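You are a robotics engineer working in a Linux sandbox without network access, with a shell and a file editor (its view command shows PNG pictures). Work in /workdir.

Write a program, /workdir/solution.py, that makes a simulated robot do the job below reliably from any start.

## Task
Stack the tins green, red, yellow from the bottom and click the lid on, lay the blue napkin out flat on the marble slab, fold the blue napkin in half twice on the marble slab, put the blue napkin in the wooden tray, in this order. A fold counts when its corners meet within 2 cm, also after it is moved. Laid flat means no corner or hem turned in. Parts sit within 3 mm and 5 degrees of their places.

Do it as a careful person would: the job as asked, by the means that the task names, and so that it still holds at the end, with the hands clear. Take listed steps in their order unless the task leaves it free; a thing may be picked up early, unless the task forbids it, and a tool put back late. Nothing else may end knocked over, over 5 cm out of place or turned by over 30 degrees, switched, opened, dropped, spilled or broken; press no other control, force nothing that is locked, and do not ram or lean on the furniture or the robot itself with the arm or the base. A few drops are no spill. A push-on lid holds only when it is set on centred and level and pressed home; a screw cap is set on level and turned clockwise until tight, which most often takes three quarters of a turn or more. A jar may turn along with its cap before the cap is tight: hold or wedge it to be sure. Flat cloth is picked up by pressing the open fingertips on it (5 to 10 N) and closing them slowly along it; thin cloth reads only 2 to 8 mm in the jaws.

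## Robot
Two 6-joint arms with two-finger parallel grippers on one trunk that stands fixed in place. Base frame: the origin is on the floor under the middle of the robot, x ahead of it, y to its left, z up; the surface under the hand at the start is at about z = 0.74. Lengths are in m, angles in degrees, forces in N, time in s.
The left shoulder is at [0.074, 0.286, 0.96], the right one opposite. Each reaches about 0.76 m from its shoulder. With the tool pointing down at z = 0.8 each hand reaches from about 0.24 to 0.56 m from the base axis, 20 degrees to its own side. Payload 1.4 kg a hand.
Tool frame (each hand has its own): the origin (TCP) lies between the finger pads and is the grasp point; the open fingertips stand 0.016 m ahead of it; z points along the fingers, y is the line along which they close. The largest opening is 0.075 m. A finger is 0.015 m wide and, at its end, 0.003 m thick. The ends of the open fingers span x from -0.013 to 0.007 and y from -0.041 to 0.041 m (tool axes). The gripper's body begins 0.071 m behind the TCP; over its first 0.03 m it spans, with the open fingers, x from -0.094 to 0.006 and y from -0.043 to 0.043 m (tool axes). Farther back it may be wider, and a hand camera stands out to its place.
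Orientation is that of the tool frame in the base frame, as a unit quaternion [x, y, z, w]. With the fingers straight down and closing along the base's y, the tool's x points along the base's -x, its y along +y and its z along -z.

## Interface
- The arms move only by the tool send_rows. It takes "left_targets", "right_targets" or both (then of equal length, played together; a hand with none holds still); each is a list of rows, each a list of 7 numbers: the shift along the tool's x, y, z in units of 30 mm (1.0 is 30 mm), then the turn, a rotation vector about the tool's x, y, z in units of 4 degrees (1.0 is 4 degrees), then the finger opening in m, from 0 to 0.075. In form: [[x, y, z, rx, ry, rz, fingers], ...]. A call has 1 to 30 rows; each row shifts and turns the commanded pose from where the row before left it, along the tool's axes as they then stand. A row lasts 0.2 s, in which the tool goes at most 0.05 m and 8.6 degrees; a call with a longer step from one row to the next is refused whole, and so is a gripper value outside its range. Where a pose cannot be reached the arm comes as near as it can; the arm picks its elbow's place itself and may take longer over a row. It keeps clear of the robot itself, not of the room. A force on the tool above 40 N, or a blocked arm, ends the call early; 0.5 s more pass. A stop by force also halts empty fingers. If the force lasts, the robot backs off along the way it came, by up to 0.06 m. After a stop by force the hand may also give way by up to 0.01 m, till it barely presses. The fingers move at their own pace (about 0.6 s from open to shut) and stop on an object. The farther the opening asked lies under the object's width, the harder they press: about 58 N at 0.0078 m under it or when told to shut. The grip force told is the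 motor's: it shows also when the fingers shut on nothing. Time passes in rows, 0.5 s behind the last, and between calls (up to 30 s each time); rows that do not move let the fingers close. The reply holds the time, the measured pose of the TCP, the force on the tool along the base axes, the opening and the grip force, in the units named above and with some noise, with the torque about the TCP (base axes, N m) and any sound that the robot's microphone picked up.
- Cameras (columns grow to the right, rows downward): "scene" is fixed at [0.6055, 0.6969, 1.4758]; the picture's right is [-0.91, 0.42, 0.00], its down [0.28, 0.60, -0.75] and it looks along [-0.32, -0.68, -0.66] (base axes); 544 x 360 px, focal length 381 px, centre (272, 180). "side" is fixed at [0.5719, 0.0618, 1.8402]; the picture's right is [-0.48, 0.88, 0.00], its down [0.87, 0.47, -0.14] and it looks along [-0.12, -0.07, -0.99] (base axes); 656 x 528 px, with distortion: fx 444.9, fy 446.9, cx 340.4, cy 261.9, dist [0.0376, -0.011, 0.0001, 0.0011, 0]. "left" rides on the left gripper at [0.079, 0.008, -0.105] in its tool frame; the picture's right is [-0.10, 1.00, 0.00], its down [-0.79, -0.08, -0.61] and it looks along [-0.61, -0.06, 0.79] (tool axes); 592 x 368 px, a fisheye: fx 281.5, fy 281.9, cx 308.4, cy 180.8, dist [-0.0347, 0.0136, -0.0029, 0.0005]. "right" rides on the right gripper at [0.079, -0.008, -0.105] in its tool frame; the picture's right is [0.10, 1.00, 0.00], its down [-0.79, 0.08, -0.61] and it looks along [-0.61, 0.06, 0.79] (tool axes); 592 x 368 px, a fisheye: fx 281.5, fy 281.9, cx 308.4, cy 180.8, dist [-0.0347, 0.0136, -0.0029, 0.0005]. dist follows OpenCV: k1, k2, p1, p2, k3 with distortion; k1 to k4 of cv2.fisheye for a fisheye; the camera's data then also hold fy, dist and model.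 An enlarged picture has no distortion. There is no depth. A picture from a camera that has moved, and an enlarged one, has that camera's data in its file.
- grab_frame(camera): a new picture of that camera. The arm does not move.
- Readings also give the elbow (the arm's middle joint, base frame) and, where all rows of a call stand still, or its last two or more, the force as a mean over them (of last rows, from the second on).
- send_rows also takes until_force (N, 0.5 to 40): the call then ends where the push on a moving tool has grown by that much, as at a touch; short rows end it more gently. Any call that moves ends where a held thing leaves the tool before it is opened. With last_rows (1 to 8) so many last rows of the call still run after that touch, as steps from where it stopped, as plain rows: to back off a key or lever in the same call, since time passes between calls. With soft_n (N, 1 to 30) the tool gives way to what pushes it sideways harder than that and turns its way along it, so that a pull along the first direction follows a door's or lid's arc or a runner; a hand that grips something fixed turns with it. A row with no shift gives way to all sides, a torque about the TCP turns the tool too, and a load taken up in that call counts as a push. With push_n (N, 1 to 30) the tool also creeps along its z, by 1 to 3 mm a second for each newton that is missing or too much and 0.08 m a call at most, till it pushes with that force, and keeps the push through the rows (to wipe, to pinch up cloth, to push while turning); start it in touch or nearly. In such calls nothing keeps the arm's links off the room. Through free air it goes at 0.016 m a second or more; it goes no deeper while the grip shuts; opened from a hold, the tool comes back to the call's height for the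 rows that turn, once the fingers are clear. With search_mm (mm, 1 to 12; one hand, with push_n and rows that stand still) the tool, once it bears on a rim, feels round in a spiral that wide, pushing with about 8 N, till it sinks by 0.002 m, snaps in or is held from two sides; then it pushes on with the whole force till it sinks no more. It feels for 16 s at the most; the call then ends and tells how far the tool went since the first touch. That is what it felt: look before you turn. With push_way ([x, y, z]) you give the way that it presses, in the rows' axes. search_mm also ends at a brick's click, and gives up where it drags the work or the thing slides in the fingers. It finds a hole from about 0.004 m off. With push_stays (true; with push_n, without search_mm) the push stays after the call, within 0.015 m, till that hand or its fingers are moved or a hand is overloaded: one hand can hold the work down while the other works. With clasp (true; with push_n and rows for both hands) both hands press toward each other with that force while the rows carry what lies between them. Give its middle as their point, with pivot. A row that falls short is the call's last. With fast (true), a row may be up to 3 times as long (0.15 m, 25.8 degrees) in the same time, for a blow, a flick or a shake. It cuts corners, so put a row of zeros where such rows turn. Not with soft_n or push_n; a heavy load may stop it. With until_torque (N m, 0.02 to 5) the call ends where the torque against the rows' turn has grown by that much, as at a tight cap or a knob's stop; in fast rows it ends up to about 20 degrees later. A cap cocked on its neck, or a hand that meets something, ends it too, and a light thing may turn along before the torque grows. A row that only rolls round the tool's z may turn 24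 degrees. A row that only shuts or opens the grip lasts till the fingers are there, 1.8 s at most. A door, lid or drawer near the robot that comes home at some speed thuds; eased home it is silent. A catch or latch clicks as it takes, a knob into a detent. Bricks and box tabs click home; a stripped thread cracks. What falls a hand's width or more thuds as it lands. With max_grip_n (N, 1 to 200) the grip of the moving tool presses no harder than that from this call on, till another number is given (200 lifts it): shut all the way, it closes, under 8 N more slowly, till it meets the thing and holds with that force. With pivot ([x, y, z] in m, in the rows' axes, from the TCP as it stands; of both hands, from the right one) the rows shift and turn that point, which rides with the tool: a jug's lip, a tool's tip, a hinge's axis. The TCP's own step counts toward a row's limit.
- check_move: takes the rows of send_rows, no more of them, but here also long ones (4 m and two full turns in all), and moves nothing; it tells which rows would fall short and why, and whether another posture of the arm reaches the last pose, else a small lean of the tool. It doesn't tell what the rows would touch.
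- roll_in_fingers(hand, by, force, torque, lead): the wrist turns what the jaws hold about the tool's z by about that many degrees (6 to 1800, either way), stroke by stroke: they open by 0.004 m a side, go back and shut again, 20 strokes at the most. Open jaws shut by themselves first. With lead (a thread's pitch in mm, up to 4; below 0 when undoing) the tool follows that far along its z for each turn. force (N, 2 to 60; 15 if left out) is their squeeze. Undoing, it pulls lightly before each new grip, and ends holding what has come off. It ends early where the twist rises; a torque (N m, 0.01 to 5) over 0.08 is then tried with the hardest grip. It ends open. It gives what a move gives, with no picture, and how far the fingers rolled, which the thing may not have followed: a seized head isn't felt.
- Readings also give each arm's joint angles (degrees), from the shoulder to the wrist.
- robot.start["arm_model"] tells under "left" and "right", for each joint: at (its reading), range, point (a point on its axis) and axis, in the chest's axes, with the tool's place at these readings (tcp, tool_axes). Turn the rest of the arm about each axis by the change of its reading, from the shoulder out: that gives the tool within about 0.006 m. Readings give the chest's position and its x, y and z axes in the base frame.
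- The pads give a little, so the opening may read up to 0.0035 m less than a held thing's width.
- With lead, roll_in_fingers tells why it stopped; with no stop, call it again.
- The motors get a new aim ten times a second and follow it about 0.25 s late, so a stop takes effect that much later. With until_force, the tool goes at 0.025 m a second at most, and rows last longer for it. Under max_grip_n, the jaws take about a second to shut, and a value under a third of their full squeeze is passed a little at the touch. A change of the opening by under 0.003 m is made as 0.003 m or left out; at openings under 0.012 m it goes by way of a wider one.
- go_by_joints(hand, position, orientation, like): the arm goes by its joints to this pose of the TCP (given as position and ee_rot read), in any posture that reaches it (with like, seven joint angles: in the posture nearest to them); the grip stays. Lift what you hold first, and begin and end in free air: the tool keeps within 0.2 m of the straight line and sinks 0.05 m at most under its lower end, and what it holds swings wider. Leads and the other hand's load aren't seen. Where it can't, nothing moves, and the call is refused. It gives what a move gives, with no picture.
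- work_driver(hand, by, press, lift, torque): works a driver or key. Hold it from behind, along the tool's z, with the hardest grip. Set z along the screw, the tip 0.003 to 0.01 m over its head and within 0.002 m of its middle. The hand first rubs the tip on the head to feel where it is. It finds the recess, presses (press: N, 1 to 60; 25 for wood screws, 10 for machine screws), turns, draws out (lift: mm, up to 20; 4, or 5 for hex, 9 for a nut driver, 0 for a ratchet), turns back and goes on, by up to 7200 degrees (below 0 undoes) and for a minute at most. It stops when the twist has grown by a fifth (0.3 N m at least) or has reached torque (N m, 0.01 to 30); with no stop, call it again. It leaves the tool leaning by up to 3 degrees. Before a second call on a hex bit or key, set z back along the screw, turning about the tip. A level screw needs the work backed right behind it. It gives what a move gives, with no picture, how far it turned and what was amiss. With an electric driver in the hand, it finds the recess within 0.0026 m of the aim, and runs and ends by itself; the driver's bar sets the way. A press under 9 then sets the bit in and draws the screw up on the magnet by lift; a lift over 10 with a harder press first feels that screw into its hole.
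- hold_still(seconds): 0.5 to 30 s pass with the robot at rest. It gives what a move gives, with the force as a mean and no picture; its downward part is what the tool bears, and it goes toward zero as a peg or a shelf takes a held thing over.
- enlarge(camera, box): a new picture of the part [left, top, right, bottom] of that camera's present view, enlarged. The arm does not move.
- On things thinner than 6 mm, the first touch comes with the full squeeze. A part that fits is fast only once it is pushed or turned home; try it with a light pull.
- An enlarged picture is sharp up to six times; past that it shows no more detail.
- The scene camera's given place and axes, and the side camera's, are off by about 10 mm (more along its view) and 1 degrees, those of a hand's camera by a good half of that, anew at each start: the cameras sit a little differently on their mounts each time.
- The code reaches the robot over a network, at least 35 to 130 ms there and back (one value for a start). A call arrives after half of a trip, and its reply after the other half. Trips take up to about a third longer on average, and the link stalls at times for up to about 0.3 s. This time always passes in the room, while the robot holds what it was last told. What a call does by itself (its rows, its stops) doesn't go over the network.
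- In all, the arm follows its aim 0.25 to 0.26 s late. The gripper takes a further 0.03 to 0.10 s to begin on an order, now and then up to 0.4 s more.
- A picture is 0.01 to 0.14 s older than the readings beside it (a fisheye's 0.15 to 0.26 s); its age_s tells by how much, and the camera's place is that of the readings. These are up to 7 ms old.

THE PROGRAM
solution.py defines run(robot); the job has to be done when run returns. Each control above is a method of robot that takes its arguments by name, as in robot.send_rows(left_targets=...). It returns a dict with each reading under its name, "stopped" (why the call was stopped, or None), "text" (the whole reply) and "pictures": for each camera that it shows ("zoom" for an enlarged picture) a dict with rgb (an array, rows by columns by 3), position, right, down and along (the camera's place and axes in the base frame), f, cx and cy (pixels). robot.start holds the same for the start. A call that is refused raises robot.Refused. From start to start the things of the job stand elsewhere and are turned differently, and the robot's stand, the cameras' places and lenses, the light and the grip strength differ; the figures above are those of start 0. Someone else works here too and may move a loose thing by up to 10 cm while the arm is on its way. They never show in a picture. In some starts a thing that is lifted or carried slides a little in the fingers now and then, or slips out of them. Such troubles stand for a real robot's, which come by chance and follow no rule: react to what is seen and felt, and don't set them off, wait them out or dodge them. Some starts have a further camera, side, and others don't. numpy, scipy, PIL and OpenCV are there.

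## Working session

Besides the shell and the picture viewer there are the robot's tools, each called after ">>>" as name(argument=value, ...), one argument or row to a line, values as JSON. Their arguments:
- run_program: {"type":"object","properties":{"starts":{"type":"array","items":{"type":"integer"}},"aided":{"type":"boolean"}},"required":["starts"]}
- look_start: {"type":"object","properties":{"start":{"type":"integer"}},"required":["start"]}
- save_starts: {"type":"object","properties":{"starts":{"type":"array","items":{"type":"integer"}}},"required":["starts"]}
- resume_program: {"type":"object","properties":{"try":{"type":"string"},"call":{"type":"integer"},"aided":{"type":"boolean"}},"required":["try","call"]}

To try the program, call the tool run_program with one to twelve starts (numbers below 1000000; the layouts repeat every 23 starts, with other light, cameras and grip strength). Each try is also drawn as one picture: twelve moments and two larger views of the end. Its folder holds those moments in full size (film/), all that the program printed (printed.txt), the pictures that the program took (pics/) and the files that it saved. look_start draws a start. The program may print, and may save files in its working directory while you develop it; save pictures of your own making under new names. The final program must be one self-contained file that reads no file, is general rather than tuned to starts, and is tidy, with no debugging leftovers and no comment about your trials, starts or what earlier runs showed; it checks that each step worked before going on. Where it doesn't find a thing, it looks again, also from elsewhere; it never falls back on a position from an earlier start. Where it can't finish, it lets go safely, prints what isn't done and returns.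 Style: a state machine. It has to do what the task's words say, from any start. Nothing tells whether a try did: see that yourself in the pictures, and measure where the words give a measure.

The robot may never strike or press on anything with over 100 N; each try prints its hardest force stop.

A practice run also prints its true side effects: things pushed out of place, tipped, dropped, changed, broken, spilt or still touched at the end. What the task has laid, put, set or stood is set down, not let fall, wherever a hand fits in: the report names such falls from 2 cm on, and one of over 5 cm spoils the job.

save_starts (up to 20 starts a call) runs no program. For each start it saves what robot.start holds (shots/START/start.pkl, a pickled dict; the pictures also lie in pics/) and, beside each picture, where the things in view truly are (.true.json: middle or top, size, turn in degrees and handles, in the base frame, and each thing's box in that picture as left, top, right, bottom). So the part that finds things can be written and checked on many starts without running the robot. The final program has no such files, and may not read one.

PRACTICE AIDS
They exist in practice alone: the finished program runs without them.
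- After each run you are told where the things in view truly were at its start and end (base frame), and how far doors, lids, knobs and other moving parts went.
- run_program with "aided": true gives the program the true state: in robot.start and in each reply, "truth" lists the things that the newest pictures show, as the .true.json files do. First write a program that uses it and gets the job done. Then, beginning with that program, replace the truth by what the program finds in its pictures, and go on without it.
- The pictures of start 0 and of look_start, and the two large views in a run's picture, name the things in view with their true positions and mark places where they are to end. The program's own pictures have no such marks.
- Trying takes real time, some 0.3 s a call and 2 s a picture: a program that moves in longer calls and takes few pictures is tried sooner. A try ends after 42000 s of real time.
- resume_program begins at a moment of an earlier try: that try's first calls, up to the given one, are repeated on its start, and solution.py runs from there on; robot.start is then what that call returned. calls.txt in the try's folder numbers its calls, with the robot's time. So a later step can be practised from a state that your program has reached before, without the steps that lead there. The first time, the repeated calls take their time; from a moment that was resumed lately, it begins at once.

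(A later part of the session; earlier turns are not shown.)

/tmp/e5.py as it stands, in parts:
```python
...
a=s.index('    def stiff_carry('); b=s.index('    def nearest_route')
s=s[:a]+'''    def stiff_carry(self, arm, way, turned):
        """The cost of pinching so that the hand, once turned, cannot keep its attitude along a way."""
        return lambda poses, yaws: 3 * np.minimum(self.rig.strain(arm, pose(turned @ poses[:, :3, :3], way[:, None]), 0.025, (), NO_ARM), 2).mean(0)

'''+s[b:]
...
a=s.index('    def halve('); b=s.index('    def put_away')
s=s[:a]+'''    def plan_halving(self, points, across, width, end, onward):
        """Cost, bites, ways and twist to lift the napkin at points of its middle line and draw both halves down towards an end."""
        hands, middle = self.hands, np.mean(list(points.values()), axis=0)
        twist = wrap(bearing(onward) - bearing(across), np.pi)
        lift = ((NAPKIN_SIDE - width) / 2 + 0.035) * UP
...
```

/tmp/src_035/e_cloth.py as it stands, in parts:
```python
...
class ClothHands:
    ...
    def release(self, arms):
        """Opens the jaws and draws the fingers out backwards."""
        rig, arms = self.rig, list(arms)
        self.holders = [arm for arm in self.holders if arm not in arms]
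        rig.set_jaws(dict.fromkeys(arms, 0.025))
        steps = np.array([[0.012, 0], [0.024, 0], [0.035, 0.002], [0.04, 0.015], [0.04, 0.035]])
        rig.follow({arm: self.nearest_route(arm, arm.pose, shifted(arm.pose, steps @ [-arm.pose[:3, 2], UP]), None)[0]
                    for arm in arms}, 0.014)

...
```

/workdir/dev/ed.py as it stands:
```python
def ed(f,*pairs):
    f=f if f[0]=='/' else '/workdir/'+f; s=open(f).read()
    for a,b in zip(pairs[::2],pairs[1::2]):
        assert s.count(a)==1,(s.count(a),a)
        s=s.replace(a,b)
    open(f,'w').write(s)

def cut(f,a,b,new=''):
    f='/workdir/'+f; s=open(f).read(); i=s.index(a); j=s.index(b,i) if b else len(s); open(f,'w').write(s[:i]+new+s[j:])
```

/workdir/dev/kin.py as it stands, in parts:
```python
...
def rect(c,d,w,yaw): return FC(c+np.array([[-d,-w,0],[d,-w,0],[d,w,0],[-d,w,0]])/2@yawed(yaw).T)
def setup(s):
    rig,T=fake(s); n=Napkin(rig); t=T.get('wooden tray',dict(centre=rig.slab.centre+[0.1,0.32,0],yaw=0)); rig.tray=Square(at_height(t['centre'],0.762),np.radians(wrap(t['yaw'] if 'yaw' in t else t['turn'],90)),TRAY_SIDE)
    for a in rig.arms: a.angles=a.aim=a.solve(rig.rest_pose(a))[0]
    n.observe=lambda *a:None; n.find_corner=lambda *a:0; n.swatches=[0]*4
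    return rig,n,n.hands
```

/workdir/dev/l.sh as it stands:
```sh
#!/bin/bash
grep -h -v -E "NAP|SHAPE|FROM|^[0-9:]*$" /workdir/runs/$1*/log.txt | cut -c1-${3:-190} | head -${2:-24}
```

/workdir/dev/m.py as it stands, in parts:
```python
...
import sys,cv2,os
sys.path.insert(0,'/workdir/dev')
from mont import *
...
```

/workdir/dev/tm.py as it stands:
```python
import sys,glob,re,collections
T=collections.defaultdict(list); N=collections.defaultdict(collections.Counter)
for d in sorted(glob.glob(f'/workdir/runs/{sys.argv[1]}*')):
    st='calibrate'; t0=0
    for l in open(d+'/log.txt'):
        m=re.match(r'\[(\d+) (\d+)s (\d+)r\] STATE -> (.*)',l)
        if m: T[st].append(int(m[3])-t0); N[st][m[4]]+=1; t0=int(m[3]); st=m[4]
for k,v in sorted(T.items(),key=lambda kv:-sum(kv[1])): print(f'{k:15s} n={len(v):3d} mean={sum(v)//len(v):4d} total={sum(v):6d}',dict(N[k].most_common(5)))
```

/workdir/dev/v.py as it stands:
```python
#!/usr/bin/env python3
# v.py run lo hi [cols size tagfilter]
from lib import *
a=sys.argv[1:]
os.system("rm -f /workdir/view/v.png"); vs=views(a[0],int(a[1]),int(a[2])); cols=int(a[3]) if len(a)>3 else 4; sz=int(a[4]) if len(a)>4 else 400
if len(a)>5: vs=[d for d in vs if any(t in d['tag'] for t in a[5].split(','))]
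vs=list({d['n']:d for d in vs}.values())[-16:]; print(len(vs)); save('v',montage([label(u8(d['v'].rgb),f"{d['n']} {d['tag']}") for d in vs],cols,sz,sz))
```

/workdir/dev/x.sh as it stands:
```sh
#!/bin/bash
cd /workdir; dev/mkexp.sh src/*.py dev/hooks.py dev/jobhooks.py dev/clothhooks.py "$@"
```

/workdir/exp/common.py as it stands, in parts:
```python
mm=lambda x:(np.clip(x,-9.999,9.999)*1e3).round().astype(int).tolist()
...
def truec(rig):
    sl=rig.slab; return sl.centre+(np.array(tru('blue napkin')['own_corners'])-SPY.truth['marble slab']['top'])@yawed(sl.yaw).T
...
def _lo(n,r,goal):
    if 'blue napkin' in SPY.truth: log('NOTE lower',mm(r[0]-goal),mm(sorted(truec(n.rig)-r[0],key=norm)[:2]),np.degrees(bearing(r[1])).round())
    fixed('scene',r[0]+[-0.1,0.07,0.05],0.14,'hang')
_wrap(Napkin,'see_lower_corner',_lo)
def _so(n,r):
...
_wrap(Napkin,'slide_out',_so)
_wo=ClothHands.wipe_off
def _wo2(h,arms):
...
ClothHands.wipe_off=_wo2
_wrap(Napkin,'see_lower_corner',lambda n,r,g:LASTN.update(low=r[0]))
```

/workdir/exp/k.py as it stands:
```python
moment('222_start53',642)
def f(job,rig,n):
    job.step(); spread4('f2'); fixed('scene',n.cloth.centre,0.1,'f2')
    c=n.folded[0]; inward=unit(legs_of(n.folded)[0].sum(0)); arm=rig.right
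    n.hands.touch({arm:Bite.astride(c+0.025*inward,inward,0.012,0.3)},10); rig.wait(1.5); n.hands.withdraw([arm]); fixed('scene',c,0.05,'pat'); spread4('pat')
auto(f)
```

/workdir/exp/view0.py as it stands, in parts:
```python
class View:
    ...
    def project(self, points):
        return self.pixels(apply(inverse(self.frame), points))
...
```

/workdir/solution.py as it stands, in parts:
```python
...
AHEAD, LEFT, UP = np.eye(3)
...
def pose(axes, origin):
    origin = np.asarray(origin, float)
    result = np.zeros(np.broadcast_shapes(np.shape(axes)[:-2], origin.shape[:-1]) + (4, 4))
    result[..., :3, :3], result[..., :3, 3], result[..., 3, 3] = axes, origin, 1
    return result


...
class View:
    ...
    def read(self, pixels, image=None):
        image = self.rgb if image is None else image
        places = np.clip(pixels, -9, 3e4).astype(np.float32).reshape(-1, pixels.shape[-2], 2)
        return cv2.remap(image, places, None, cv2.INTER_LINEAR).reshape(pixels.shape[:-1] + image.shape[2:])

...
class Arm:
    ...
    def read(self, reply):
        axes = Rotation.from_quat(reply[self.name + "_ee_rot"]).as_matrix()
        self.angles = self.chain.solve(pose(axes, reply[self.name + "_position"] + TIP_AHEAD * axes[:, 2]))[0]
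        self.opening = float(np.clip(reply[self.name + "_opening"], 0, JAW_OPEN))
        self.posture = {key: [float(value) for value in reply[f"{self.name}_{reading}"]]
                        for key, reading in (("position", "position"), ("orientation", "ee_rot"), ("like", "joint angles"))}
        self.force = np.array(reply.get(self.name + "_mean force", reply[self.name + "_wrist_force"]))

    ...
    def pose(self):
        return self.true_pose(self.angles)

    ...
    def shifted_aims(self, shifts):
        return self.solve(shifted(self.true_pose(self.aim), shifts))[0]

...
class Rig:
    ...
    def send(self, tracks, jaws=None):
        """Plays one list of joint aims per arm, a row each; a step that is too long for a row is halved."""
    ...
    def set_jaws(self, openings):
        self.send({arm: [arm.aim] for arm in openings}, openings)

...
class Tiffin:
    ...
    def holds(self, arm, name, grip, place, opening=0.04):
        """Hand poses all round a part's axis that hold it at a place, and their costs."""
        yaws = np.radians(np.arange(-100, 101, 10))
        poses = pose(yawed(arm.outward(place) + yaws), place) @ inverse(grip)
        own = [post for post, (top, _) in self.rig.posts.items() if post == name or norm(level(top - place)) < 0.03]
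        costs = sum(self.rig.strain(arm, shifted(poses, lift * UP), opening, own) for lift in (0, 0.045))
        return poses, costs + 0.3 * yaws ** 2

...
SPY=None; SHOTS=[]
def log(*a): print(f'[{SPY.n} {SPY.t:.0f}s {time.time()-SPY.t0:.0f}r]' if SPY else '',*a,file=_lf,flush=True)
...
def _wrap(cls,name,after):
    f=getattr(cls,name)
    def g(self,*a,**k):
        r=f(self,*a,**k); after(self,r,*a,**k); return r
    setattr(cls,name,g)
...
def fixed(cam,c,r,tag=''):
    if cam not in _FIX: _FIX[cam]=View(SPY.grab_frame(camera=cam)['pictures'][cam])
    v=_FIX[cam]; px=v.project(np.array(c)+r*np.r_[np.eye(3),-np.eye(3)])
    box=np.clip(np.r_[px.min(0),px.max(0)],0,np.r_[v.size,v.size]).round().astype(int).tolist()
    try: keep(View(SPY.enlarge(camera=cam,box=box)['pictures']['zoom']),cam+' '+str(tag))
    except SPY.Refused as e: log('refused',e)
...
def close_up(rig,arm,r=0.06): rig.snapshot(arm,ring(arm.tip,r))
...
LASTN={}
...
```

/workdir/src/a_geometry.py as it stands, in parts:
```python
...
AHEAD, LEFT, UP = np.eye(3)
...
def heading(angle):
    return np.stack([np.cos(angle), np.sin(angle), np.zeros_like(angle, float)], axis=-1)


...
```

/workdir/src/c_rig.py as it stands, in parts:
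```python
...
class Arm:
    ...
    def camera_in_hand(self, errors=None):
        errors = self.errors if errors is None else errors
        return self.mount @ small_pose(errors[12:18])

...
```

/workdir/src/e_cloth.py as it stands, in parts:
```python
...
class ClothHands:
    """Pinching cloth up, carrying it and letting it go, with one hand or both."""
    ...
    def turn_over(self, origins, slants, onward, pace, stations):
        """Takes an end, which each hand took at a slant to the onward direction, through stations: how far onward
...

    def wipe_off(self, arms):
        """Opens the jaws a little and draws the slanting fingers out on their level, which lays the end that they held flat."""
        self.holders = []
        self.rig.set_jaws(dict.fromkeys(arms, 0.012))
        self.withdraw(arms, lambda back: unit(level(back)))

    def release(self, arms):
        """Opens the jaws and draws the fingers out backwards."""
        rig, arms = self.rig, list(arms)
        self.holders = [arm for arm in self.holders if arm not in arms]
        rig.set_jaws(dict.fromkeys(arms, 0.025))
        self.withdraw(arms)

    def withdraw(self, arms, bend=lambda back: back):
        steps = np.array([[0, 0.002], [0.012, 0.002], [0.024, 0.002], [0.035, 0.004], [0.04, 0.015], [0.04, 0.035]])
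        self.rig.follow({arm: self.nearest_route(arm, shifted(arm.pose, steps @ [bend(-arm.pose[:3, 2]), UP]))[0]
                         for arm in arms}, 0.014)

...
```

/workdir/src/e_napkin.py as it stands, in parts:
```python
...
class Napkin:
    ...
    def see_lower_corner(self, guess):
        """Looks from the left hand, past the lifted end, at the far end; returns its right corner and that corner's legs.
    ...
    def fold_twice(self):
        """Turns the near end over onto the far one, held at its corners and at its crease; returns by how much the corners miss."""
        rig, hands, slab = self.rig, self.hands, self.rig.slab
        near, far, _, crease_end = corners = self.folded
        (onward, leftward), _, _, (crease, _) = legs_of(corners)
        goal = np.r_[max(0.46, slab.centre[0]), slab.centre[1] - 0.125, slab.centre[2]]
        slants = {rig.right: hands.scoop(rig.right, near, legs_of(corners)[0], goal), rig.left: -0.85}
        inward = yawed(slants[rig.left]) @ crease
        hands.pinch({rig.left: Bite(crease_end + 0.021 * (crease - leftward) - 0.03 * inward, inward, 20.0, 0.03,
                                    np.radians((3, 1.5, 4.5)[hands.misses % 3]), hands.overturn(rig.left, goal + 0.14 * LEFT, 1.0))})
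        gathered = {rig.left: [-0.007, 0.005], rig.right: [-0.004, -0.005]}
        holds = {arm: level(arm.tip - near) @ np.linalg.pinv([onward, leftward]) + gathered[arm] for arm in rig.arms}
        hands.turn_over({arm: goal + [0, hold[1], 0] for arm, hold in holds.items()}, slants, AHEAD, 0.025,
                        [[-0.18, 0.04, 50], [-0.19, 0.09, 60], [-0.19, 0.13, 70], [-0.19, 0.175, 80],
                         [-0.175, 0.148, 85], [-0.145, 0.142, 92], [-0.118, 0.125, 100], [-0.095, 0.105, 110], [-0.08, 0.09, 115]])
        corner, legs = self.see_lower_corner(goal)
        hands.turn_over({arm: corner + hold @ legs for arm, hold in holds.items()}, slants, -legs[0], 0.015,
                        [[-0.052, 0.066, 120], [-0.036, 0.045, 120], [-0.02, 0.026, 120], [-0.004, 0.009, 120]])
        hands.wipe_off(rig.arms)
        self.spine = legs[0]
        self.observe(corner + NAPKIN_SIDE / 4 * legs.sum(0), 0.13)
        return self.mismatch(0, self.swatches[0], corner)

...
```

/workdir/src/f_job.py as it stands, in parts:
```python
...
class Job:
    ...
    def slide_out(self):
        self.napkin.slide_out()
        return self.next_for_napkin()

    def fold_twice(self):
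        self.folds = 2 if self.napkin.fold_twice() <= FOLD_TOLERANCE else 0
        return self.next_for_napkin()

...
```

```bash
cd /workdir; dev/l.sh 223 80 200 | grep -v "stripe"; cd dev; python3 v.py 223 0 9999 5 360
```

```text
[652 1032s 27r]   shut [2.0]
[652 1032s 27r] NOTE in hand 18 [[-2, 1, -1], [-8, 1, -5]] 0.002 [6, 18, 6]
[660 1044s 58r]   drawn [('left', 2.0, [21, -11, 2], 'yaw -109 z [ 0.06 -0.04 -1.  ]')]
[665 1052s 87r] NOTE lower [3, 16, 0] [[0, -2, 4], [3, 3, 4]] [-179.   91.]
[671 1057s 106r] NOTE laid tips [[-20, 134, 10], [-12, 10, 12]] [ 0.02  0.71 -0.7 ] corners [[10, 2, 2], [10, -3, 5], [-12, 13, 13], [-11, 17, 22]] [2.0, 2.0]
[674 1061s 119r] NOTE wiped [[6, -19, 3], [5, -23, 3], [-24, -31, 37], [-17, -12, 45]]
[680 1071s 129r]   seen fold_twice 1 share 0.28 hem [0.165] open 0.27
[684 1075s 132r]   swatch shift [-5, 11] fit 0.85 true-found [[9, 11, 0], [8, 7, 2], [-2, -9, 11], [-3, 3, 8]]
[684 1075s 132r]   RESULT fold_twice 30.0
[684 1075s 132r] STATE -> draw_out
[684 1075s 132r] SPREAD f2 [5, 25, 16, 21, 13, 12] [[470, 162, 2], [469, 158, 4], [459, 142, 13], [458, 154, 10]] top 18
[697 1097s 184r] SPREAD pat [5, 24, 19, 19, 15, 11] [[467, 157, 2], [466, 153, 4], [457, 137, 10], [453, 147, 9]] top 18
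[697 1097s 184r] END
9
```

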